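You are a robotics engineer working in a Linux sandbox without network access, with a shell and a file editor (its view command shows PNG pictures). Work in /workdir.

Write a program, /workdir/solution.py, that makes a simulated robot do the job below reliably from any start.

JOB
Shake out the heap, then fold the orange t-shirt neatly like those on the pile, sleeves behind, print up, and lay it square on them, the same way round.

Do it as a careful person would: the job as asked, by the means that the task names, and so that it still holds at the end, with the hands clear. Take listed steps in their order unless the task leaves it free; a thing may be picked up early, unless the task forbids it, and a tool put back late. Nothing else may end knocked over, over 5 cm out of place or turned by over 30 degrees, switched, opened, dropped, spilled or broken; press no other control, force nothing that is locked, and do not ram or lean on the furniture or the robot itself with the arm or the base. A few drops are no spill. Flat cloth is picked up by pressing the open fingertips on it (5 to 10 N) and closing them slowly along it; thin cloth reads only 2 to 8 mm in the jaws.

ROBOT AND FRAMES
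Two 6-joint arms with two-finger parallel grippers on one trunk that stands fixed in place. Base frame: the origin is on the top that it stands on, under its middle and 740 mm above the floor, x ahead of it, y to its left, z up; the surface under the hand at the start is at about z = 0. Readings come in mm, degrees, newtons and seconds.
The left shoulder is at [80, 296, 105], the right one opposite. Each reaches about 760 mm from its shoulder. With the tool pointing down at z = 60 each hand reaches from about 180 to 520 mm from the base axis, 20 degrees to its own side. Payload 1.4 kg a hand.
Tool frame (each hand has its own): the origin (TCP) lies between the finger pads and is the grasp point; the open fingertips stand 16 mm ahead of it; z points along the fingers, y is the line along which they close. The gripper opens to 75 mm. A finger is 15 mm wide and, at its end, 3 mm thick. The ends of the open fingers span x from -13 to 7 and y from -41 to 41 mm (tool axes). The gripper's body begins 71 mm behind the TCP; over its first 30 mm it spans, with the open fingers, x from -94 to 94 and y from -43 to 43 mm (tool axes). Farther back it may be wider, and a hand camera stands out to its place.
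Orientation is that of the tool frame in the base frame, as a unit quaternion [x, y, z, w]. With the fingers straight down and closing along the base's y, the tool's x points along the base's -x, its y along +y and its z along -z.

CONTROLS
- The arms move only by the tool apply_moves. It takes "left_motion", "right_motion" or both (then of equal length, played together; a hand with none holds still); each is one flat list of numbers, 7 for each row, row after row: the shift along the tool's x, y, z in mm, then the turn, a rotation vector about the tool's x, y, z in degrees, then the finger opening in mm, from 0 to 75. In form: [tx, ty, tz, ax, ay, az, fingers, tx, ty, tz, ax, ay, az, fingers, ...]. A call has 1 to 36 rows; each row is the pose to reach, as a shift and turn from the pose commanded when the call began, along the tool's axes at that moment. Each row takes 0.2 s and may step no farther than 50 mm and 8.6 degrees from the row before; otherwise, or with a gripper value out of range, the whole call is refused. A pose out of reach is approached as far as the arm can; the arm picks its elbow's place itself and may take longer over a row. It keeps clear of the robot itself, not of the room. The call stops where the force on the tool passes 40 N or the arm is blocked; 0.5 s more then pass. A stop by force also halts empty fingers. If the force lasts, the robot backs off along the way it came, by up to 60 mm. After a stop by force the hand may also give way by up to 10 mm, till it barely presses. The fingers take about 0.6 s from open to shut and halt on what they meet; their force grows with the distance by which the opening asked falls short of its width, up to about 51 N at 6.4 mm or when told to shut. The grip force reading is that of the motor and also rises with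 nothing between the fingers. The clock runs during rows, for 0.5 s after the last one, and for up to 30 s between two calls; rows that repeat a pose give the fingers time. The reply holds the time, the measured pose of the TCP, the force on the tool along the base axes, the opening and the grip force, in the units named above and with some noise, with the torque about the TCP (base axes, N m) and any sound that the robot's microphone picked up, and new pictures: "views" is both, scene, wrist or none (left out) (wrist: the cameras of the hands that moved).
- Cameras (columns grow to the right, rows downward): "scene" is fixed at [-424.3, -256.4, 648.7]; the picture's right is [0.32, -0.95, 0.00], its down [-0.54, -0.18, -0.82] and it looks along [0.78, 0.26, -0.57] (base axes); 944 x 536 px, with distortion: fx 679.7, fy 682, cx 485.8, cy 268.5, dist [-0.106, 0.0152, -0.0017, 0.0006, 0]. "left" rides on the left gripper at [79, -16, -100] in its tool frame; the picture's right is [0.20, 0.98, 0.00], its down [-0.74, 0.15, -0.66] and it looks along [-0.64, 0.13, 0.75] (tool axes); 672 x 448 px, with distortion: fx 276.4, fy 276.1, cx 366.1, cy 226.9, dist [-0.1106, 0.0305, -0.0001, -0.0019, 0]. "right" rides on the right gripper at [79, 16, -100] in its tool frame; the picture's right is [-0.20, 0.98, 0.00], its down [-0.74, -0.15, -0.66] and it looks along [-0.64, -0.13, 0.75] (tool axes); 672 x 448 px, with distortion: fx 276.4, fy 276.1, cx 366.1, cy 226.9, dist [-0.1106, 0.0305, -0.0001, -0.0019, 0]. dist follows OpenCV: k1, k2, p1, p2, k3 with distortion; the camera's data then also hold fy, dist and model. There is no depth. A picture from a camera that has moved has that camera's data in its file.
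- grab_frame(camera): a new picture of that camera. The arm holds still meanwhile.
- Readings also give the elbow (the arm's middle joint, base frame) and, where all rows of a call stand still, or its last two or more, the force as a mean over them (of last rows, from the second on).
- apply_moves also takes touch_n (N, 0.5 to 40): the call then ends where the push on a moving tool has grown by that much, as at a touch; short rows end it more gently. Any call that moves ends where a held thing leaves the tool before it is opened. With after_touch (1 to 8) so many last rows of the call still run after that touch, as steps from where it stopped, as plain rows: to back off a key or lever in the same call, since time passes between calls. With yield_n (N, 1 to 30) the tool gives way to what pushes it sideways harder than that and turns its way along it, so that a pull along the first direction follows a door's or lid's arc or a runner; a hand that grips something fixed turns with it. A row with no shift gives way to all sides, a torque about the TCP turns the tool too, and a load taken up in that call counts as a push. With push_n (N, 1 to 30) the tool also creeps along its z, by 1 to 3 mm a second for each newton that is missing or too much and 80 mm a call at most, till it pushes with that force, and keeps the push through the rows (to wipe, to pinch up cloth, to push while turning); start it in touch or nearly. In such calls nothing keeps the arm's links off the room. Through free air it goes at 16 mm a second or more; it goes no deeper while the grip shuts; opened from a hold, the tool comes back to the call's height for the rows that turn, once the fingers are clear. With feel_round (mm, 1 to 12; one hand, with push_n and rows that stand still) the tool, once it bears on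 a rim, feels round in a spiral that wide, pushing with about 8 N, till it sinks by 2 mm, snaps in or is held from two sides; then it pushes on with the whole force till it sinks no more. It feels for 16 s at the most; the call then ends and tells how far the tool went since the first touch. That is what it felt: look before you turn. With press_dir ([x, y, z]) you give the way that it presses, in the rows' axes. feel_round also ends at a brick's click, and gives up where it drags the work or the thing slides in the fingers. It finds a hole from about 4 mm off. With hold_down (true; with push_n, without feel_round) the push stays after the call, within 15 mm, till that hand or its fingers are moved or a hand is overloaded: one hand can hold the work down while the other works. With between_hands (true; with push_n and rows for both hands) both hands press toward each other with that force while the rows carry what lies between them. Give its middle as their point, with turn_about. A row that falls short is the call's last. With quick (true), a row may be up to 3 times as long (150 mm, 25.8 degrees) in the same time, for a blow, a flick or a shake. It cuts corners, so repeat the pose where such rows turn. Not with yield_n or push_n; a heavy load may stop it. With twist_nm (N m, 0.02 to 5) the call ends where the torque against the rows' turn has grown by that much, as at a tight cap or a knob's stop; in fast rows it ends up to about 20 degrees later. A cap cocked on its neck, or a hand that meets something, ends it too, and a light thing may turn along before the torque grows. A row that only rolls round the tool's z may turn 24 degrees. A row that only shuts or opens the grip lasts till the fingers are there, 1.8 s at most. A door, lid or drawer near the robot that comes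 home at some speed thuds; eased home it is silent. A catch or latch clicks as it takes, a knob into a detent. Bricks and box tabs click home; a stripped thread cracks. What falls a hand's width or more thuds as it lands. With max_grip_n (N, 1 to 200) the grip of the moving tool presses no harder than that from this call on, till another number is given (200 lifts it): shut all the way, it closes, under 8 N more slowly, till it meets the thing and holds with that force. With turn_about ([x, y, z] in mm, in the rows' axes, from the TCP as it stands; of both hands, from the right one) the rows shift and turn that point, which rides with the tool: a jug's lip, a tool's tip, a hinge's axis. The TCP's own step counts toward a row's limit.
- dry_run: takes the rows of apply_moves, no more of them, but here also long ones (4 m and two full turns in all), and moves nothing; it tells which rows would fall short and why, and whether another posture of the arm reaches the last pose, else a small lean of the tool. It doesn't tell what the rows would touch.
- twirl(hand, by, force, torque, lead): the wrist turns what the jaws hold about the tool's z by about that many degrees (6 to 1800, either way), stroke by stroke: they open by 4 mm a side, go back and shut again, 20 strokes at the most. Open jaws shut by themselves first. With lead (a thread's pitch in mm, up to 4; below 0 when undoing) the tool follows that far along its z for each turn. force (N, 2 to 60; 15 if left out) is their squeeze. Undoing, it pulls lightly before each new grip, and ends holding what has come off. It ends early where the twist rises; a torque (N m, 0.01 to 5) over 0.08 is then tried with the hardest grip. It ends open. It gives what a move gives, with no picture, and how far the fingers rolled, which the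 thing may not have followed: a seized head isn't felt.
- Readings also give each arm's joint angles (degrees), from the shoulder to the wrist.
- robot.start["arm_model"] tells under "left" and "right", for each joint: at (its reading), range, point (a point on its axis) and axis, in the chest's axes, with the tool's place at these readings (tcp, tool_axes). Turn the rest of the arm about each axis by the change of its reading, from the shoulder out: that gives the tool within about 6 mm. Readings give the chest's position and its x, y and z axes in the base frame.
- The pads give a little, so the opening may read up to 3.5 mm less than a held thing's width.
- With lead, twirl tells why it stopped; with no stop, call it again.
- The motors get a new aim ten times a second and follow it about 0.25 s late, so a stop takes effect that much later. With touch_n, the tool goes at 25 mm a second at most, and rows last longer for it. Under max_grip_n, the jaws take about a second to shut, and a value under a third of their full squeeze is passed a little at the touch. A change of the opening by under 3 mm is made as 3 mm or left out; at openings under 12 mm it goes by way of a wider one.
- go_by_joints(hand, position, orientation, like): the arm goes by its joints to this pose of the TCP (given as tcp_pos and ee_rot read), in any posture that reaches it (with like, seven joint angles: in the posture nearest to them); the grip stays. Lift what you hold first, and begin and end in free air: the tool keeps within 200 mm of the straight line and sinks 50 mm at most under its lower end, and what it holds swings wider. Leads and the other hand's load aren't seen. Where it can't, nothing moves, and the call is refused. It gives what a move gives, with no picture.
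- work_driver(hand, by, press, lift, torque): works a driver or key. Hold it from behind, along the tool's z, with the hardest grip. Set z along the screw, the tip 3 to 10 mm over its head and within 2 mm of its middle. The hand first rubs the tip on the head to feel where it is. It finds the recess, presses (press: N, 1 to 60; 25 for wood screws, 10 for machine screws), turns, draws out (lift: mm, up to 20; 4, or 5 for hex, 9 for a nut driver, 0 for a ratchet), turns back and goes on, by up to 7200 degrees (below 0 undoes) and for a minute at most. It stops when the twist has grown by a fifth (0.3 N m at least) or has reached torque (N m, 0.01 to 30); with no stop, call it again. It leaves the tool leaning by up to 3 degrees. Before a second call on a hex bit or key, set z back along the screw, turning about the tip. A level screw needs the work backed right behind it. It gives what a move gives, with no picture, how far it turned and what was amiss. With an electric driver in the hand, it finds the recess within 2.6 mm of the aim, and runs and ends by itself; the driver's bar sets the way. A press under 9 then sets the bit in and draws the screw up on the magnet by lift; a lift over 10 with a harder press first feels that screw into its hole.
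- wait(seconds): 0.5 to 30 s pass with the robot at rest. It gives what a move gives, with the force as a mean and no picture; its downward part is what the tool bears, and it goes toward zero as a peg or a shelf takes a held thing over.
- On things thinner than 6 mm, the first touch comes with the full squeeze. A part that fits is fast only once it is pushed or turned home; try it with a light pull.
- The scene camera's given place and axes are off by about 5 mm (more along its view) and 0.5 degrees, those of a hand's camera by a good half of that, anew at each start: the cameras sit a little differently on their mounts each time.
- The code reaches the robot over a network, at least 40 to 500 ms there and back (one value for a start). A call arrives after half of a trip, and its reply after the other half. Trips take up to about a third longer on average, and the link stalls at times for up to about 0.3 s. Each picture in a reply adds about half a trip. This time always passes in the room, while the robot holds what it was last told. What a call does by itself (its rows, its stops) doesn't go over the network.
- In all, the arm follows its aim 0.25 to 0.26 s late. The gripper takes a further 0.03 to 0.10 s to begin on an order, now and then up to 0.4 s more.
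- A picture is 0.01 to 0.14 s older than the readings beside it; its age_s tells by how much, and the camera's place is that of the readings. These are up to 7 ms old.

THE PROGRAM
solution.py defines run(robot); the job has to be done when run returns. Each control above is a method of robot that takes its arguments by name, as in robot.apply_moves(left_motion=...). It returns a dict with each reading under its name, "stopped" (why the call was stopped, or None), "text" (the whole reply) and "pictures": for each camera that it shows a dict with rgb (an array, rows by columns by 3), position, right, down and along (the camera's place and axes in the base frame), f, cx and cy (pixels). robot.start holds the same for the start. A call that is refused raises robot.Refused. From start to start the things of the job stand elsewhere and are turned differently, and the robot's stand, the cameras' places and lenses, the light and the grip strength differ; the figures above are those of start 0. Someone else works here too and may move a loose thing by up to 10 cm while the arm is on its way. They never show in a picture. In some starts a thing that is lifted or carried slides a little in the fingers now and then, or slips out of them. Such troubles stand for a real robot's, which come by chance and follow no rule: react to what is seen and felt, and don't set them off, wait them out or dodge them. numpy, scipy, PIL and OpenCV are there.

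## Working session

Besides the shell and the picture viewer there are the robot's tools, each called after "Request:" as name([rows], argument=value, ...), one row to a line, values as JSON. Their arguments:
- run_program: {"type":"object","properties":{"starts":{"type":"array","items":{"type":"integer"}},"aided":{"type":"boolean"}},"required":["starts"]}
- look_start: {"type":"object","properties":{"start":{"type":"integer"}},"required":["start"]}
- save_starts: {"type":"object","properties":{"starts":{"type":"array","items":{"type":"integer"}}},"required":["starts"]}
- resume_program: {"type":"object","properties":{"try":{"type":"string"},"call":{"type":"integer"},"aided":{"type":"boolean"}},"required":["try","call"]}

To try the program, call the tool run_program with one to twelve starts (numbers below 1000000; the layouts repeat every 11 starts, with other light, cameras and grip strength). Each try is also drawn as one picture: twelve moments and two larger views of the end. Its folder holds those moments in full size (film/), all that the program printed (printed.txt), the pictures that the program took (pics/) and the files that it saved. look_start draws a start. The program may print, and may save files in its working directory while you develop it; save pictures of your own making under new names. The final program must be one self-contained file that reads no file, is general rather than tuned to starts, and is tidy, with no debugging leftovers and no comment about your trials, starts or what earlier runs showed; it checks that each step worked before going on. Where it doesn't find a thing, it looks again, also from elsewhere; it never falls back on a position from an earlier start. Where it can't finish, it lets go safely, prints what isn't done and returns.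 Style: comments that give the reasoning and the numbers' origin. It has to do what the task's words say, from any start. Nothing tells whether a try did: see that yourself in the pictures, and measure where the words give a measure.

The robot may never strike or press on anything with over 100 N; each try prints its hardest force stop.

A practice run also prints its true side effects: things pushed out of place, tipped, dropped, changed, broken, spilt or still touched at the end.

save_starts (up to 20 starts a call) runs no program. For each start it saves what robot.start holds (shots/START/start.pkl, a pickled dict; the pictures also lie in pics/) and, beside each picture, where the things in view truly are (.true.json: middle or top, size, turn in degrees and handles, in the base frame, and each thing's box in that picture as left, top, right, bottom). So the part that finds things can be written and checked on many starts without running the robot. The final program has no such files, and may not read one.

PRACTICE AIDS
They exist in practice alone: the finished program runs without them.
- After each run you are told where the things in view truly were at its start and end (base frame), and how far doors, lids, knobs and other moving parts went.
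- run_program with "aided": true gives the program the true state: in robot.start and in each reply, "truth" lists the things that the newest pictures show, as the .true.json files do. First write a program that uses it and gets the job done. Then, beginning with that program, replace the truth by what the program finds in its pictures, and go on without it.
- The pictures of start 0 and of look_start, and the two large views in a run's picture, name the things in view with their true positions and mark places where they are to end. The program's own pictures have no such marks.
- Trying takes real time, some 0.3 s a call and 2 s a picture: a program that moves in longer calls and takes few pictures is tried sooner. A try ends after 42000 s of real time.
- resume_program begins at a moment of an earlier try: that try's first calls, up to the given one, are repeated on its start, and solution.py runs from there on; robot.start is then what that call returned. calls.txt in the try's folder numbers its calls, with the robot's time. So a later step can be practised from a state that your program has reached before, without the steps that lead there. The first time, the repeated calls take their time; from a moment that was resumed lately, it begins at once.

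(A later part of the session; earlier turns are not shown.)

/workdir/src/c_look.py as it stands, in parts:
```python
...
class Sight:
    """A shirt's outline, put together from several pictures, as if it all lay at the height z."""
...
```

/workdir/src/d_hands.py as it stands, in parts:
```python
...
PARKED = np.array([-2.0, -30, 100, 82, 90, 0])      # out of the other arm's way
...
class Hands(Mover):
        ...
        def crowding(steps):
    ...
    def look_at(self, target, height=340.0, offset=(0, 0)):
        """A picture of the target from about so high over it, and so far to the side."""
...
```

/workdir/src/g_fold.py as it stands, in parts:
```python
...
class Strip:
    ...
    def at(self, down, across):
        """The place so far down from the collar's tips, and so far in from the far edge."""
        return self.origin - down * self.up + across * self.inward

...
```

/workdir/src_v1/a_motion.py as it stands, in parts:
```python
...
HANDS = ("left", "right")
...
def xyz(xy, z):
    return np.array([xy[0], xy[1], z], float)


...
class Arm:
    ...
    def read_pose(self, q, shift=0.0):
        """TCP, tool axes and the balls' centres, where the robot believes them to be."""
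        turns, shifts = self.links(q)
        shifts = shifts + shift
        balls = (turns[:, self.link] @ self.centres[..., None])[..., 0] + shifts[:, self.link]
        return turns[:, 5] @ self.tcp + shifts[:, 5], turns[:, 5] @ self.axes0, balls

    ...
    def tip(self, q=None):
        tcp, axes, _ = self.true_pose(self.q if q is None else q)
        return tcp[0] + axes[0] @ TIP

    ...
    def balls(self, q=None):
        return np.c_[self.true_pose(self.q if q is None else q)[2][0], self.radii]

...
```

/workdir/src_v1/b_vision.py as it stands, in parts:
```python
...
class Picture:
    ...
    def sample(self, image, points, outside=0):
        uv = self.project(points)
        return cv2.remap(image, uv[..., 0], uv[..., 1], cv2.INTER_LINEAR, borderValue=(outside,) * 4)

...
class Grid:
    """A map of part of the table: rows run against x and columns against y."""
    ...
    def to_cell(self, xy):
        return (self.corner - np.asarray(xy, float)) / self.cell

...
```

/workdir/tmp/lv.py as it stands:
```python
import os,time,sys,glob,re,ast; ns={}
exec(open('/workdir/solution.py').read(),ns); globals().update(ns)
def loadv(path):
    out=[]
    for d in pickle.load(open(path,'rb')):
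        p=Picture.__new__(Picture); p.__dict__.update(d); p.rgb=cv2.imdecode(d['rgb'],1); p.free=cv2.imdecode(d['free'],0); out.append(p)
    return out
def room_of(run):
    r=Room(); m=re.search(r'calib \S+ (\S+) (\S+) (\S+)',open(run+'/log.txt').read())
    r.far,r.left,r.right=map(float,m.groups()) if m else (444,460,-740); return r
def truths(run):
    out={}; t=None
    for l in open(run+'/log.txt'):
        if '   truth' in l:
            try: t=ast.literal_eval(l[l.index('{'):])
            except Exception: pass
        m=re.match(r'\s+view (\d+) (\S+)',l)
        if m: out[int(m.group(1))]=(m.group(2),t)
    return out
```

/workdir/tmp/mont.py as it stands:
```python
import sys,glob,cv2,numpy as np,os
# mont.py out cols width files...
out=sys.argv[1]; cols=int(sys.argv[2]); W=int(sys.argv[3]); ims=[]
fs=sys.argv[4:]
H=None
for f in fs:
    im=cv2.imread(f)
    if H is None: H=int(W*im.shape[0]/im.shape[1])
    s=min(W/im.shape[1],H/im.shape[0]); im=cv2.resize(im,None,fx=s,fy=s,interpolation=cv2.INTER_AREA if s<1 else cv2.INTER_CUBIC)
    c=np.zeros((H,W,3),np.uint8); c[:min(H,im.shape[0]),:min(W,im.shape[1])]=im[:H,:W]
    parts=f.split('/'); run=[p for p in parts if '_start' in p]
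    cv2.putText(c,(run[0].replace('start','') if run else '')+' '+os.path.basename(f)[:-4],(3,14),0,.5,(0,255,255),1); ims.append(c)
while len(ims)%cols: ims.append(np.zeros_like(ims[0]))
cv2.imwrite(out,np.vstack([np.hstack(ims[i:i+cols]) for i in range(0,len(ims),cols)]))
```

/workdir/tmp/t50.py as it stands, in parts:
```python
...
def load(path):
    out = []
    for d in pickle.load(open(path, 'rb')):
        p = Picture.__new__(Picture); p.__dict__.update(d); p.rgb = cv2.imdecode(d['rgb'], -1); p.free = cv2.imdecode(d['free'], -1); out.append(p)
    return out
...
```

```bash
cd /workdir/runs; cut -c1-200 028_start1/log.txt; grep -v truth 028_start4/log.txt | cut -c1-170 | tail -60; ls 028_start1 028_start4
```

```text
#1 go_by 0 rows t=0.9 wall=2 
#2 go_by 0 rows t=1.8 wall=4 
#3 apply 14 rows t=5.5 wall=12  | l [306. 242. 210.] F[-0.  0. -1.] o75.0 g0 | r [ 306. -241.  210.] F[ 0.  0. -0.] o75.0 g0
#4   truth {'top_z': 56.0, 'own_corners': [[268.0, 165.0, 2.0], [258.0, 256.0, 10.0], [198.0, 315.0, 15.0], [150.0, 111.0, 1.0]], 'lies_open': 0.24, 'neck': [148.0, 309.0, 7.0]}
#5   truth {'top_z': 56.0, 'own_corners': [[268.0, 165.0, 2.0], [258.0, 256.0, 10.0], [198.0, 315.0, 15.0], [150.0, 111.0, 1.0]], 'lies_open': 0.24, 'neck': [148.0, 309.0, 7.0]}
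#6 apply 20 rows t=10.9 wall=25  | l [348. 292. 204.] F[2. 0. 0.] o75.0 g0 | r [ 350. -291.  204.] F[0. 0. 0.] o75.0 g0
#7   truth {'top_z': 56.0, 'own_corners': [[268.0, 165.0, 2.0], [258.0, 256.0, 10.0], [198.0, 315.0, 15.0], [150.0, 111.0, 1.0]], 'lies_open': 0.24, 'neck': [148.0, 309.0, 7.0]}
#8   truth {'top_z': 56.0, 'own_corners': [[268.0, 165.0, 2.0], [258.0, 256.0, 10.0], [198.0, 315.0, 15.0], [150.0, 111.0, 1.0]], 'lies_open': 0.24, 'neck': [148.0, 309.0, 7.0]}
#9 apply 11 rows t=14.6 wall=35  | l [262. 130. 313.] F[ 2. -0.  0.] o75.0 g0 | r [ 262. -129.  314.] F[-1.  0. -1.] o75.0 g0
#10   truth {'top_z': 56.0, 'own_corners': [[268.0, 165.0, 2.0], [258.0, 256.0, 10.0], [198.0, 315.0, 15.0], [150.0, 111.0, 1.0]], 'lies_open': 0.24, 'neck': [148.0, 309.0, 7.0]}
#11   truth {'top_z': 56.0, 'own_corners': [[268.0, 165.0, 2.0], [258.0, 256.0, 10.0], [198.0, 315.0, 15.0], [150.0, 111.0, 1.0]], 'lies_open': 0.24, 'neck': [148.0, 309.0, 7.0]}
#12   truth {'top_z': 56.0, 'own_corners': [[268.0, 165.0, 2.0], [258.0, 256.0, 10.0], [198.0, 315.0, 15.0], [150.0, 111.0, 1.0]], 'lies_open': 0.24, 'neck': [148.0, 309.0, 7.0]}
calib 445.0 757.0 -433.0 {'left': np.float64(0.015314152125416374), 'right': np.float64(6.256870288944724e-05)} ['left', 'right']
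#13 apply 14 rows t=23.8 wall=67  | l [232. 305. 241.] F[ 0. -0. -1.] o75.0 g0 | r [ 212. -168.  208.] F[ 2. -2.  1.] o75.0 g0
#14 wait 0 rows t=24.9 wall=70 
#15   truth {'top_z': 56.0, 'own_corners': [[268.0, 165.0, 2.0], [258.0, 256.0, 10.0], [198.0, 315.0, 15.0], [150.0, 111.0, 1.0]], 'lies_open': 0.24, 'neck': [148.0, 309.0, 7.0]}
#16 apply 3 rows t=26.7 wall=75  | l [232. 304. 241.] F[-0.  0.  0.] o75.0 g0 | r [ 192. -182.  210.] F[1. 0. 1.] o75.0 g0
#17 wait 0 rows t=27.9 wall=77 
#18   truth {'top_z': 56.0, 'own_corners': [[268.0, 165.0, 2.0], [258.0, 256.0, 10.0], [198.0, 315.0, 15.0], [150.0, 111.0, 1.0]], 'lies_open': 0.24, 'neck': [148.0, 309.0, 7.0]}
pile [ 224.1 -127.5] 0 [182.6 166.5] 0.95 [('orange', [191.0, 209.0], 0), ('blue', [228.0, -123.0], -2.0), ('grey', [233.0, -130.0], -4.0)]
  view 1 pile call 18 area 28752 unseen 2
#19 apply 14 rows t=32.2 wall=87  | l [259. 130. 314.] F[0. 1. 1.] o75.0 g0 | r [ 259. -128.  313.] F[-0.  1. -1.] o75.0 g0
#20 wait 0 rows t=33.4 wall=91 
#21   truth {'top_z': 56.0, 'own_corners': [[268.0, 165.0, 2.0], [258.0, 256.0, 10.0], [198.0, 315.0, 15.0], [150.0, 111.0, 1.0]], 'lies_open': 0.24, 'neck': [148.0, 309.0, 7.0]}
#22   truth {'top_z': 56.0, 'own_corners': [[268.0, 165.0, 2.0], [258.0, 256.0, 10.0], [198.0, 315.0, 15.0], [150.0, 111.0, 1.0]], 'lies_open': 0.24, 'neck': [148.0, 309.0, 7.0]}
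#23 apply 1 rows t=35.2 wall=96  | l [259. 130. 314.] F[ 1.  0. -0.] o75.0 g0 | r [ 259. -128.  313.] F[-1.  0. -1.] o75.0 g0
#24 wait 0 rows t=36.4 wall=98 
#25   truth {'top_z': 56.0, 'own_corners': [[268.0, 165.0, 2.0], [258.0, 256.0, 10.0], [198.0, 315.0, 15.0], [150.0, 111.0, 1.0]], 'lies_open': 0.24, 'neck': [148.0, 309.0, 7.0]}
#26   truth {'top_z': 56.0, 'own_corners': [[268.0, 165.0, 2.0], [258.0, 256.0, 10.0], [198.0, 315.0, 15.0], [150.0, 111.0, 1.0]], 'lies_open': 0.24, 'neck': [148.0, 309.0, 7.0]}
  view 2 take call 26 area 32928 unseen 0
#27 apply 22 rows t=43.1 wall=116  | l [187. 353. 106.] F[ 1. -0.  1.] o40.0 g0 | r [ 232. -305.  242.] F[-0.  1.  0.] o41.6 g0
#28 apply 5 rows t=44.9 wall=132  | l [187. 352.  19.] F[-1.  0.  8.] o39.8 g0
level {'left': np.float64(3.716582197042589)}
#29 apply 8 rows t=47.2 wall=190  | l [194. 354.  17.] F[-1.  1.  8.] o0.0 g38
#30 apply 5 rows t=49.1 wall=235  | l [184. 352.  79.] F[-1.  1. -0.] o29.7 g0
MISSED
#31 apply 21 rows t=54.2 wall=249  | l [260. 129. 315.] F[-0. -1. -1.] o74.8 g0 | r [ 260. -129.  316.] F[-1.  0. -2.] o75.0 g0
#32 wait 0 rows t=55.4 wall=252 
#33   truth {'top_z': 56.0, 'own_corners': [[268.0, 165.0, 2.0], [258.0, 256.0, 10.0], [198.0, 314.0, 15.0], [150.0, 111.0, 1.0]], 'lies_open': 0.24, 'neck': [148.0, 309.0, 7.0]}
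#34   truth {'top_z': 56.0, 'own_corners': [[268.0, 165.0, 2.0], [258.0, 256.0, 10.0], [198.0, 314.0, 15.0], [150.0, 111.0, 1.0]], 'lies_open': 0.24, 'neck': [148.0, 309.0, 7.0]}
  view 3 take call 34 area 32964 unseen 0
#35 apply 14 rows t=60.7 wall=268  | l [188. 341. 108.] F[ 0. -0. -0.] o39.8 g0 | r [ 231. -305.  242.] F[-1.  1. -0.] o39.2 g0
#36 apply 5 rows t=62.5 wall=272  | l [187. 342.  17.] F[ 0.  1. 10.] o39.8 g0
level {'left': np.float64(0.24237270219818186)}
#37 apply 8 rows t=64.8 wall=279  | l [184. 342.  17.] F[-3.  2. 10.] o0.0 g35
#38 apply 5 rows t=66.6 wall=283  | l [186. 344.  78.] F[-0.  0. -1.] o29.7 g0
MISSED
#39 apply 14 rows t=70.2 wall=293  | l [260. 128. 315.] F[-0. -0. -2.] o74.8 g0 | r [ 261. -130.  316.] F[-1.  1. -1.] o75.0 g0
#40 wait 0 rows t=71.4 wall=295 
#41   truth {'top_z': 56.0, 'own_corners': [[268.0, 165.0, 2.0], [258.0, 256.0, 10.0], [198.0, 314.0, 15.0], [150.0, 111.0, 1.0]], 'lies_open': 0.24, 'neck': [148.0, 309.0, 7.0]}
#42   truth {'top_z': 56.0, 'own_corners': [[268.0, 165.0, 2.0], [258.0, 256.0, 10.0], [198.0, 314.0, 15.0], [150.0, 111.0, 1.0]], 'lies_open': 0.24, 'neck': [148.0, 309.0, 7.0]}
  view 4 take call 42 area 33072 unseen 0
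#43 apply 14 rows t=76.4 wall=310  | l [187. 340. 109.] F[-0. -0. -0.] o39.6 g0 | r [ 231. -303.  240.] F[ 0. -0. -1.] o40.0 g0
#44 apply 5 rows t=78.2 wall=313  | l [187. 341.  17.] F[ 1. -0. 10.] o39.6 g0
level {'left': np.float64(0.034553424964389734)}
#45 apply 8 rows t=80.6 wall=319  | l [185. 342.  17.] F[-0.  2.  9.] o0.0 g38
#46 apply 5 rows t=82.3 wall=323  | l [186. 340.  81.] F[-1. -1. -0.] o29.9 g0
MISSED
Traceback (most recent call last):
  File "solution.py", line 1836, in run
    try: experiment(SPY); log('FINISHED')
         ~~~~~~~~~~^^^^^
  File "solution.py", line 1850, in experiment
    w.make_room()
    ~~~~~~~~~~~^^
  File "solution.py", line 1689, in make_room
    self.insist(lambda: self.set_aside(self.place(BEYOND if in_the_way else ASIDE)))
    ~~~~~~~~~~~^^^^^^^^^^^^^^^^^^^^^^^^^^^^^^^^^^^^^^^^^^^^^^^^^^^^^^^^^^^^^^^^^^^^^
  File "solution.py", line 1665, in insist
    raise Trouble("the fingers keep missing the cloth")
<run_path>.Trouble: the fingers keep missing the cloth

#1 go_by 0 rows t=0.9 wall=2 
#2 go_by 0 rows t=1.9 wall=4 
#3 apply 14 rows t=5.6 wall=12  | l [306. 242. 210.] F[-0.  0. -1.] o74.9 g0 | r [ 306. -242.  210.] F[-1.  0. -1.] o74.9 g0
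#6 apply 20 rows t=11.2 wall=28  | l [350. 291. 204.] F[ 0.  1. -0.] o74.9 g0 | r [ 348. -292.  205.] F[0. 0. 0.] o74.9 g0
#9 apply 11 rows t=15.0 wall=39  | l [263. 130. 316.] F[0. 0. 0.] o74.9 g0 | r [ 263. -129.  316.] F[ 0. -0. -1.] o74.9 g0
calib 454.0 463.0 -724.0 {'left': np.float64(0.008873400629458034), 'right': np.float64(0.8529324982269154)} ['left']
#13 apply 14 rows t=24.5 wall=68  | l [ 317. -244.  229.] F[-1.  2.  0.] o74.9 g0 | r [ 232. -305.  242.] F[ 1.  0. -1.] o74.9 g0
#14 wait 0 rows t=25.8 wall=71 
#17 apply 36 rows t=34.9 wall=93  | l [ 129. -282.  205.] F[-1.  2. -1.] o74.9 g0 | r [ 224. -315.  239.] F[ 1. -1. -1.] o74.9 g0
#18 wait 0 rows t=36.2 wall=96 
pile [ 216.7 -499.8] 24 [179.8 174.8] 0.94 [('orange', [168.0, -92.0], 0), ('blue', [214.0, -496.0], 21.0), ('grey', [221.0, -496.0], 18.0)]
  view 1 pile call 20 area 29620 unseen 0
#21 apply 30 rows t=44.4 wall=118  | l [261. 130. 315.] F[ 0. -1.  1.] o74.9 g0 | r [ 261. -128.  315.] F[-1.  1. -2.] o74.9 g0
#22 wait 0 rows t=45.7 wall=122 
#24 apply 14 rows t=49.7 wall=133  | l [255. -18. 266.] F[-1.  1. -2.] o74.9 g0 | r [ 230. -306.  240.] F[1. 0. 0.] o74.9 g0
#25 wait 0 rows t=51.0 wall=136 
#27 apply 14 rows t=55.4 wall=147  | l [260. 128. 313.] F[ 1. -1.  0.] o74.9 g0 | r [ 259. -129.  315.] F[-0. -1.  0.] o74.9 g0
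#28 wait 0 rows t=56.7 wall=151 
#30 apply 14 rows t=60.8 wall=162  | l [255. -21. 266.] F[-2.  0. -1.] o74.9 g0 | r [ 232. -306.  241.] F[ 1. -0. -0.] o74.9 g0
#31 wait 0 rows t=62.0 wall=165 
  view 2 take call 32 area 28976 unseen 0
#33 apply 15 rows t=67.3 wall=179  | l [228. 305. 241.] F[0. 0. 0.] o39.0 g0 | r [194. -13. 106.] F[ 0. -0. -0.] o39.0 g0
#34 apply 5 rows t=69.1 wall=209  | r [194. -11.  25.] F[-0.  2. 11.] o39.0 g0
level {'right': np.float64(9.004847016881978)}
#35 apply 8 rows t=71.5 wall=285  | r [193. -14.  25.] F[-2. -2.  3.] o3.1 g12
#36 apply 18 rows t=76.0 wall=386  | r [247. 214. 503.] F[-1. -2. -3.] o3.1 g13
#37 apply 16 rows t=80.1 wall=548  | r [249. 220.  78.] F[0. 4. 1.] o3.1 g12
#38 apply 6 rows t=82.1 wall=600  | r [245. 216. 134.] F[0. 4. 1.] o30.0 g0
#39 apply 21 rows t=87.3 wall=622  | l [ 273. -283.  208.] F[-2.  2. -0.] o72.9 g0 | r [ 233. -307.  239.] F[ 1. -2.  1.] o74.5 g0
#40 wait 0 rows t=88.5 wall=625 
#43 apply 1 rows t=90.5 wall=633  | l [ 286. -288.  223.] F[-2.  2. -0.] o72.9 g0 | r [ 234. -307.  239.] F[-1.  1.  1.] o74.9 g0
#44 wait 0 rows t=91.9 wall=636 
#47 apply 6 rows t=94.9 wall=645  | l [ 258. -180.  229.] F[ 4. -3.  1.] o72.9 g0 | r [ 232. -308.  239.] F[-1. -0. -1.] o74.9 g0
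#48 wait 0 rows t=96.2 wall=647 
#51 apply 6 rows t=99.2 wall=655  | l [246.  62. 244.] F[ 3. -0.  2.] o72.9 g0 | r [ 232. -307.  239.] F[ 0. -0. -1.] o74.9 g0
#52 wait 0 rows t=100.5 wall=657 
#55 apply 8 rows t=103.9 wall=666  | l [213. 273. 188.] F[ 1. -1.  1.] o72.9 g0 | r [ 232. -308.  240.] F[ 0.  0. -1.] o74.9 g0 left hand out of reach, approached as far 
#56 go_by 0 rows t=104.9 wall=668 
#57 go_by 0 rows t=105.9 wall=670 
#58 apply 1 rows t=106.9 wall=672  | l [213. 275. 187.] F[0. 1. 0.] o72.9 g0 | r [ 232. -306.  241.] F[-0. -1. -1.] o74.9 g0 left hand out of reach, approached as far as 
#59 go_by 0 rows t=107.9 wall=675 
#60 go_by 0 rows t=108.8 wall=676 
#61 apply 1 rows t=109.8 wall=678  | l [212. 277. 186.] F[ 0. -2.  0.] o72.9 g0 | r [ 232. -306.  241.] F[ 0. -0.  0.] o74.9 g0 left hand out of reach, approached as far 
#62 go_by 0 rows t=110.8 wall=680 
#63 go_by 0 rows t=111.8 wall=682 
Traceback (most recent call last):
  File "solution.py", line 1836, in run
    try: experiment(SPY); log('FINISHED')
         ~~~~~~~~~~^^^^^
  File "solution.py", line 1853, in experiment
    w.check_pile()
    ~~~~~~~~~~~~^^
  File "solution.py", line 1670, in check_pile
    self.find_pile(before)
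    ~~~~~~~~~~~~~~^^^^^^^^
  File "solution.py", line 1351, in find_pile
    raise Trouble("the pile is not to be seen")
<run_path>.Trouble: the pile is not to be seen

028_start1:
calib.pkl
calls.txt
film
film.png
log.txt
pics
printed.txt
solution.py
state.pkl
v01.pkl
v01_pile.jpg
v02.pkl
v02_take.jpg
v03.pkl
v03_take.jpg
v04.pkl
v04_take.jpg

028_start4:
calib.pkl
calls.txt
film
film.png
log.txt
pics
printed.txt
solution.py
state.pkl
v01.pkl
v01_pile.jpg
v02.pkl
v02_take.jpg
```

```bash
cd /workdir; ls runs/028_start4/pics | tr '\n' ' '; ls runs/028_start1/pics | tr '\n' ' '; python3 tmp/mont.py tmp/m.jpg 3 600 runs/028_start1/v02_take.jpg runs/028_start1/v03_take.jpg runs/028_start4/v01_pile.jpg $(ls runs/028_start4/pics/*.png | tail -12 | head -6)
```

```text
000_left.json 000_left.png 000_right.json 000_right.png 000_scene.json 000_scene.png 005_left.json 005_left.png 006_right.json 006_right.png 009_left.json 009_left.png 010_right.json 010_right.png 012_left.json 012_left.png 013_right.json 013_right.png 014_scene.json 014_scene.png 018_left.json 018_left.png 019_scene.json 019_scene.png 023_left.json 023_left.png 024_scene.json 024_scene.png 028_left.json 028_left.png 032_left.json 032_left.png 036_left.json 036_left.png 040_left.json 040_left.png 053_left.json 053_left.png 054_scene.json 054_scene.png 057_left.json 057_left.png 058_scene.json 058_scene.png 061_left.json 061_left.png 062_scene.json 062_scene.png 065_left.json 065_left.png 066_scene.json 066_scene.png 000_left.json 000_left.png 000_right.json 000_right.png 000_scene.json 000_scene.png 005_left.json 005_left.png 006_right.json 006_right.png 009_left.json 009_left.png 010_right.json 010_right.png 012_left.json 012_left.png 013_right.json 013_right.png 014_scene.json 014_scene.png 018_right.json 018_right.png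 021_right.json 021_right.png 025_left.json 025_left.png 026_right.json 026_right.png 029_left.json 029_left.png 030_right.json 030_right.png 040_left.json 040_left.png 041_right.json 041_right.png 050_left.json 050_left.png 051_right.json 051_right.png 
```

View /workdir/tmp/m.jpg

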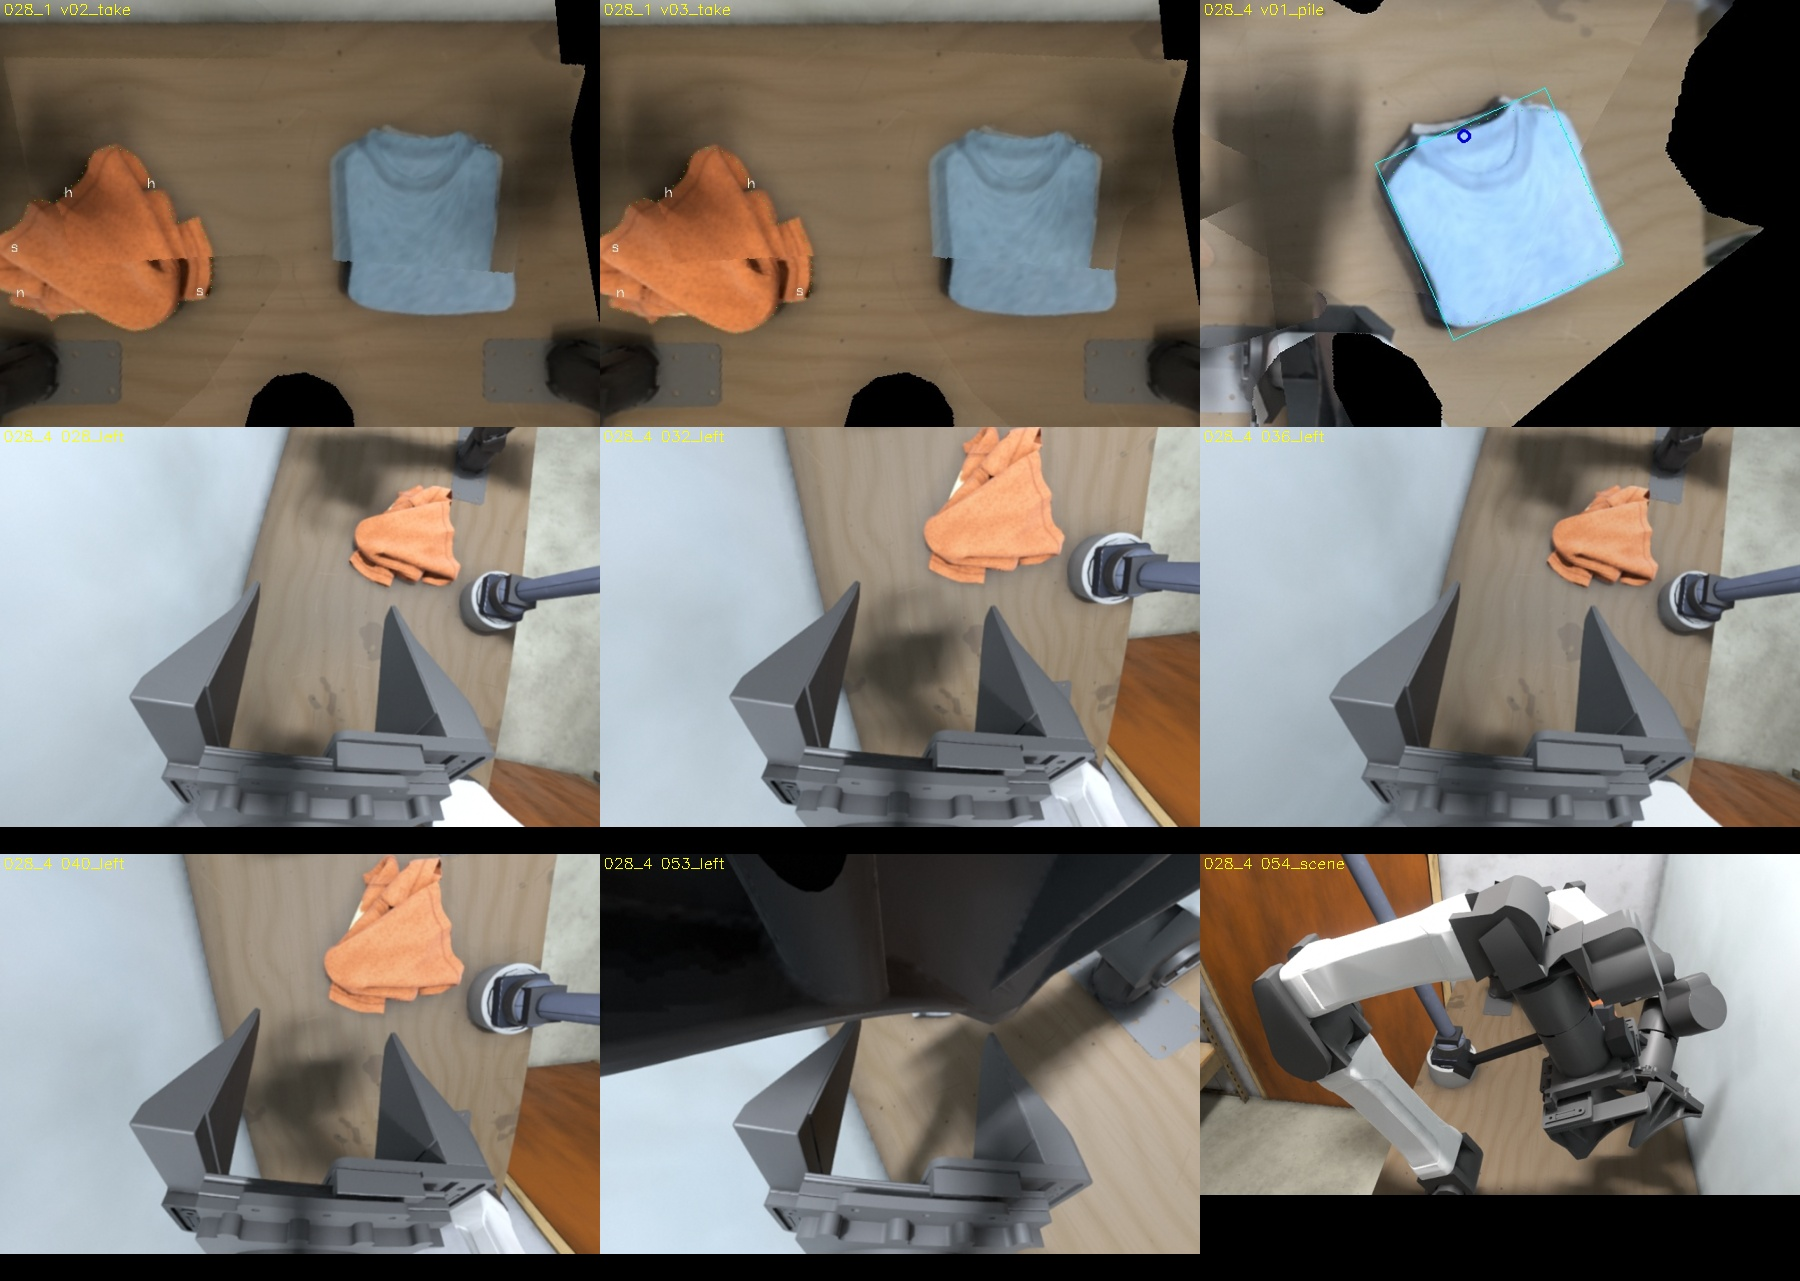

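```bash
cd /workdir; grep -n "reach" runs/028_start4/calls.txt | cut -c1-400 | head -4; grep "#55" runs/028_start4/log.txt; cd tmp; cat > t58.py <<'EOF'
from lv import *
r=room_of('/workdir/runs/028_start0'); r.left=757
P=loadv('/workdir/runs/028_start1/v02.pkl'); s=Sight(P,r)
g=Grid((0,470),(50,480),1.0); ims=[]
for p in P:
    im=np.ascontiguousarray(p.sample(p.rgb,g.at(3))[...,::-1]*(p.sample(p.free,g.at(3))>0)[...,None]).astype(np.uint8)
    for o in s.outline[::2]: cv2.circle(im,tuple(int(v) for v in g.to_cell(o)[::-1]),0,(0,255,0))
    for o in ((187,352),(187,341)): cv2.circle(im,tuple(int(v) for v in g.to_cell(o)[::-1]),4,(255,0,0))
    ims.append(im); print(p.place)
cv2.imwrite('m1.png',np.hstack(ims))
EOF
sed -i 's/calib \\S+ (\\S+) (\\S+) (\\S+)/calib (\\S+) (\\S+) (\\S+)/' lv.py; python3 t58.py; cd ..; python3 tmp/mont.py tmp/m.jpg 2 800 tmp/m1.png runs/028_start4/pics/010_right.png runs/028_start4/pics/006_right.png runs/028_start4/pics/024_scene.png
```

```text
#55 apply 8 rows t=103.9 wall=666  | l [213. 273. 188.] F[ 1. -1.  1.] o72.9 g0 | r [ 232. -308.  240.] F[ 0.  0. -1.] o74.9 g0 left hand out of reach, approached as far as the arm can
[245.  142.6 440.2]
[ 245.8 -155.1  452.2]
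```

View /workdir/tmp/m.jpg

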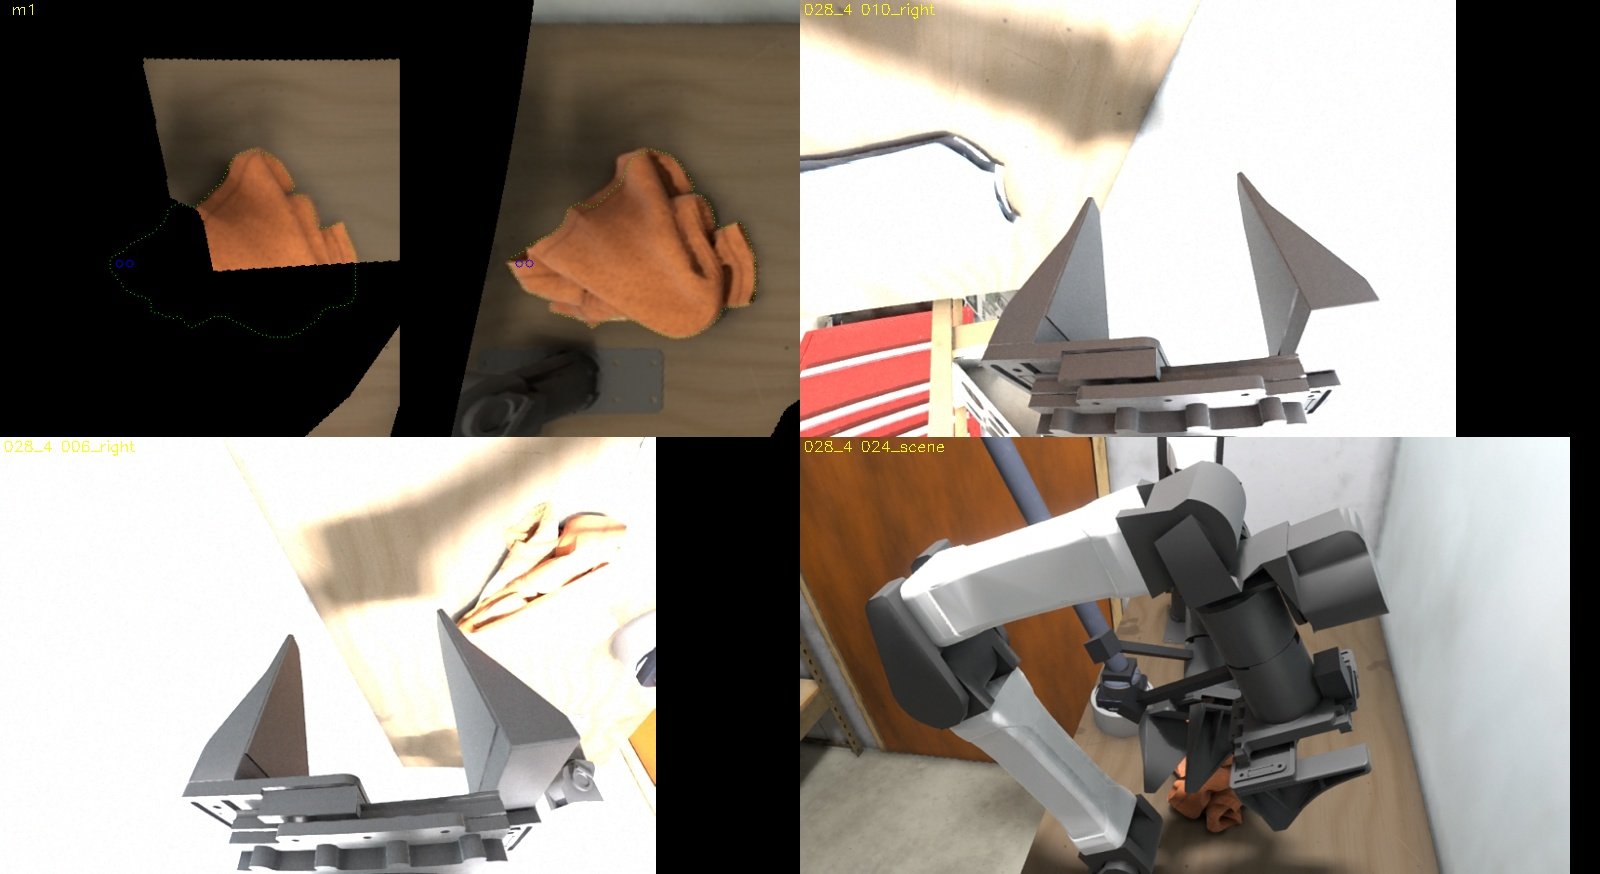

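```bash
cd /workdir/tmp; cat > t59.py <<'EOF'
from t54 import *
st=pickle.load(open('/workdir/runs/028_start4/state.pkl','rb'))
for h in HANDS: w.arms[h].__dict__.update(st[1][h])
w.eyes=['left']; w.picture=lambda h: None
a=w.arms['left']
for tgt,off in (((230,91),(45,20)),((230,273),(45,20)),((230,273),(-50,-20)),((230,330),(0,0)),((150,330),(0,0))):
    w.look_at(xyz(tgt,32),340,off); q=a.q
    t,A,b=a.read_pose(q); hand=b[0,-10:]
    d=np.linalg.norm(hand[:,None]-b[0,:4],axis=-1)-a.HAND[:,3:]-40
    print(tgt,q.round(),t.round(),d.min().round(),np.unravel_index(d.argmin(),d.shape), (np.linalg.norm(hand[:,None]-b[0,4:8],axis=-1)-a.HAND[:,3:]-40).min(0).round())
r=w.arms['right']
for q in ([-2,-30,100,82,90,0],[-20,-35,70,10,90,0],[-30,-40,65,20,90,0],[0,-40,60,30,90,0],[0,-35,50,60,90,0]):
    q=np.array(q,float); b=r.balls(q); print(q,r.tip(q).round(),b[[3,8,9]].round().tolist(),b[9:,2].min().round(),r.crowding(q[None],b[None,:,:3],b[None,:,:3],a.read_pose(PARKED)[2]).max())
EOF
python3 t59.py
```

```text
  crowd left row 0 of 14 18 idx 9 [306. 247. 100.]
  crowd right row 0 of 14 20 idx 9 [ 311. -247.  109.]
  crowd left row 1 of 14 18 idx 9 [311. 251.  96.]
  crowd right row 1 of 14 20 idx 9 [ 323. -250.  110.]
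  crowd left row 2 of 14 18 idx 9 [316. 255.  92.]
  crowd right row 2 of 14 21 idx 9 [ 335. -252.  111.]
  crowd left row 3 of 14 18 idx 9 [322. 259.  89.]
  crowd right row 3 of 14 21 idx 9 [ 348. -255.  113.]
  crowd left row 4 of 14 18 idx 9 [327. 263.  86.]
  crowd right row 4 of 14 20 idx 9 [ 362. -258.  116.]
  crowd left row 5 of 14 18 idx 9 [332. 267.  83.]
  crowd right row 5 of 14 20 idx 9 [ 376. -260.  120.]
  crowd left row 6 of 14 18 idx 9 [338. 271.  80.]
  crowd right row 6 of 14 19 idx 9 [ 390. -262.  125.]
  crowd left row 7 of 14 18 idx 9 [343. 275.  77.]
  crowd right row 7 of 14 18 idx 9 [ 404. -264.  131.]
  crowd left row 8 of 14 18 idx 9 [349. 279.  75.]
  crowd right row 8 of 14 20 idx 13 [ 418. -266.  138.]
  crowd left row 9 of 14 18 idx 9 [354. 283.  72.]
  crowd right row 9 of 14 23 idx 19 [ 433. -267.  147.]
  crowd left row 10 of 14 18 idx 9 [360. 287.  70.]
  crowd right row 10 of 14 35 idx 19 [ 446. -269.  156.]
  crowd left row 11 of 14 18 idx 9 [366. 291.  68.]
  crowd right row 11 of 14 47 idx 19 [ 460. -270.  167.]
  crowd left row 12 of 14 18 idx 9 [372. 295.  66.]
  crowd right row 12 of 14 57 idx 19 [ 472. -272.  178.]
  crowd left row 13 of 14 17 idx 9 [377. 298.  65.]
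  crowd right row 13 of 14 66 idx 19 [ 484. -273.  191.]
(230, 91) [ 18. -25. 108.  87.  69. 116.] [[224. 146. 229.]] 112.0 (np.int64(2), np.int64(0)) [194. 134.  76.  26.]
  crowd left row 0 of 6 33 idx 9 [400. 294.  78.]
  crowd right row 0 of 6 66 idx 19 [ 484. -273.  191.]
  crowd left row 1 of 6 45 idx 9 [423. 293.  91.]
  crowd right row 1 of 6 66 idx 19 [ 484. -273.  191.]
  crowd left row 2 of 6 58 idx 13 [445. 295. 103.]
  crowd right row 2 of 6 66 idx 19 [ 484. -273.  191.]
  crowd left row 3 of 6 73 idx 13 [465. 300. 113.]
  crowd right row 3 of 6 66 idx 19 [ 484. -273.  191.]
  crowd left row 4 of 6 85 idx 13 [485. 306. 123.]
  crowd right row 4 of 6 66 idx 19 [ 484. -273.  191.]
  crowd left row 5 of 6 93 idx 13 [502. 317. 133.]
  crowd right row 5 of 6 66 idx 19 [ 484. -273.  191.]
(230, 273) [-20. -46. 123.  89.  79. 116.] [[207. 278. 185.]] 52.0 (np.int64(2), np.int64(0)) [191. 131.  73.  24.]
  crowd left row 0 of 3 89 idx 13 [499. 321. 131.]
  crowd right row 0 of 3 66 idx 19 [ 484. -273.  191.]
  crowd left row 1 of 3 86 idx 13 [496. 325. 130.]
  crowd right row 1 of 3 66 idx 19 [ 484. -273.  191.]
  crowd left row 2 of 3 75 idx 13 [486. 338. 132.]
  crowd right row 2 of 3 66 idx 19 [ 484. -273.  191.]
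(230, 273) [-11. -57. 125.  89.  84. 116.] [[182. 264. 190.]] 46.0 (np.int64(2), np.int64(0)) [192. 131.  73.  25.]
  crowd left row 0 of 4 84 idx 13 [498. 329. 137.]
  crowd right row 0 of 4 66 idx 19 [ 484. -273.  191.]
  crowd left row 1 of 4 90 idx 13 [509. 325. 145.]
  crowd right row 1 of 4 66 idx 19 [ 484. -273.  191.]
  crowd left row 2 of 4 97 idx 13 [519. 322. 154.]
  crowd right row 2 of 4 66 idx 19 [ 484. -273.  191.]
  crowd left row 3 of 4 103 idx 19 [527. 324. 165.]
  crowd right row 3 of 4 66 idx 19 [ 484. -273.  191.]
(230, 330) [-35. -51. 124.  89.  81. 116.] [[198. 316. 188.]] 49.0 (np.int64(2), np.int64(0)) [192. 131.  73.  25.]
  crowd left row 0 of 19 104 idx 13 [529. 322. 159.]
  crowd right row 0 of 19 66 idx 19 [ 484. -273.  191.]
  crowd left row 1 of 19 106 idx 13 [529. 323. 156.]
  crowd right row 1 of 19 66 idx 19 [ 484. -273.  191.]
  crowd left row 2 of 19 108 idx 13 [530. 325. 152.]
  crowd right row 2 of 19 66 idx 19 [ 484. -273.  191.]
  crowd left row 3 of 19 109 idx 13 [530. 327. 150.]
  crowd right row 3 of 19 66 idx 19 [ 484. -273.  191.]
  crowd left row 4 of 19 110 idx 13 [531. 329. 147.]
  crowd right row 4 of 19 66 idx 19 [ 484. -273.  191.]
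  crowd left row 5 of 19 111 idx 13 [532. 332. 145.]
  crowd right row 5 of 19 66 idx 19 [ 484. -273.  191.]
  crowd left row 6 of 19 112 idx 13 [533. 335. 144.]
  crowd right row 6 of 19 66 idx 19 [ 484. -273.  191.]
  crowd left row 7 of 19 114 idx 12 [535. 338. 143.]
  crowd right row 7 of 19 66 idx 19 [ 484. -273.  191.]
  crowd left row 8 of 19 119 idx 12 [537. 341. 143.]
  crowd right row 8 of 19 66 idx 19 [ 484. -273.  191.]
  crowd left row 9 of 19 124 idx 12 [540. 344. 143.]
  crowd right row 9 of 19 66 idx 19 [ 484. -273.  191.]
  crowd left row 10 of 19 129 idx 12 [543. 346. 143.]
  crowd right row 10 of 19 66 idx 19 [ 484. -273.  191.]
  crowd left row 11 of 19 134 idx 12 [546. 349. 144.]
  crowd right row 11 of 19 66 idx 19 [ 484. -273.  191.]
  crowd left row 12 of 19 138 idx 12 [550. 351. 145.]
  crowd right row 12 of 19 66 idx 19 [ 484. -273.  191.]
  crowd left row 13 of 19 142 idx 12 [554. 352. 147.]
  crowd right row 13 of 19 66 idx 19 [ 484. -273.  191.]
  crowd left row 14 of 19 146 idx 12 [558. 353. 148.]
  crowd right row 14 of 19 66 idx 19 [ 484. -273.  191.]
  crowd left row 15 of 19 148 idx 12 [563. 353. 150.]
  crowd right row 15 of 19 66 idx 19 [ 484. -273.  191.]
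  crowd left row 16 of 19 151 idx 12 [568. 347. 153.]
  crowd right row 16 of 19 66 idx 19 [ 484. -273.  191.]
  crowd left row 17 of 19 154 idx 12 [568. 351. 156.]
  crowd right row 17 of 19 66 idx 19 [ 484. -273.  191.]
  crowd left row 18 of 19 157 idx 12 [569. 354. 158.]
  crowd right row 18 of 19 66 idx 19 [ 484. -273.  191.]
(150, 330) [-22. -14. 114.  89.  87.  -6.] [[177. 343. 148.]] 22.0 (np.int64(7), np.int64(1)) [129.  92.  74.  25.]
[ -2. -30. 100.  82.  90.   0.] [ 242. -307.  228.] [[-52.0, -296.0, 334.0, 40.0], [158.0, -304.0, 474.0, 40.0], [249.0, -307.0, 439.0, 42.0]] 255.0 0.0
[-20. -35.  70.  10.  90.   0.] [ 220. -358.  709.] [[-64.0, -255.0, 321.0, 40.0], [22.0, -286.0, 556.0, 40.0], [29.0, -289.0, 654.0, 42.0]] 561.0 0.0
[-30. -40.  65.  20.  90.   0.] [ 155. -355.  707.] [[-70.0, -225.0, 307.0, 40.0], [-27.0, -250.0, 555.0, 40.0], [-21.0, -253.0, 653.0, 42.0]] 559.0 0.0
[  0. -40.  60.  30.  90.   0.] [ 160. -300.  691.] [[-90.0, -300.0, 307.0, 40.0], [-62.0, -300.0, 558.0, 40.0], [-47.0, -300.0, 655.0, 42.0]] 546.0 0.0
[  0. -35.  50.  60.  90.   0.] [ 192. -300.  600.] [[-72.0, -300.0, 321.0, 40.0], [-66.0, -300.0, 574.0, 40.0], [-11.0, -300.0, 655.0, 42.0]] 484.0 0.0
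```

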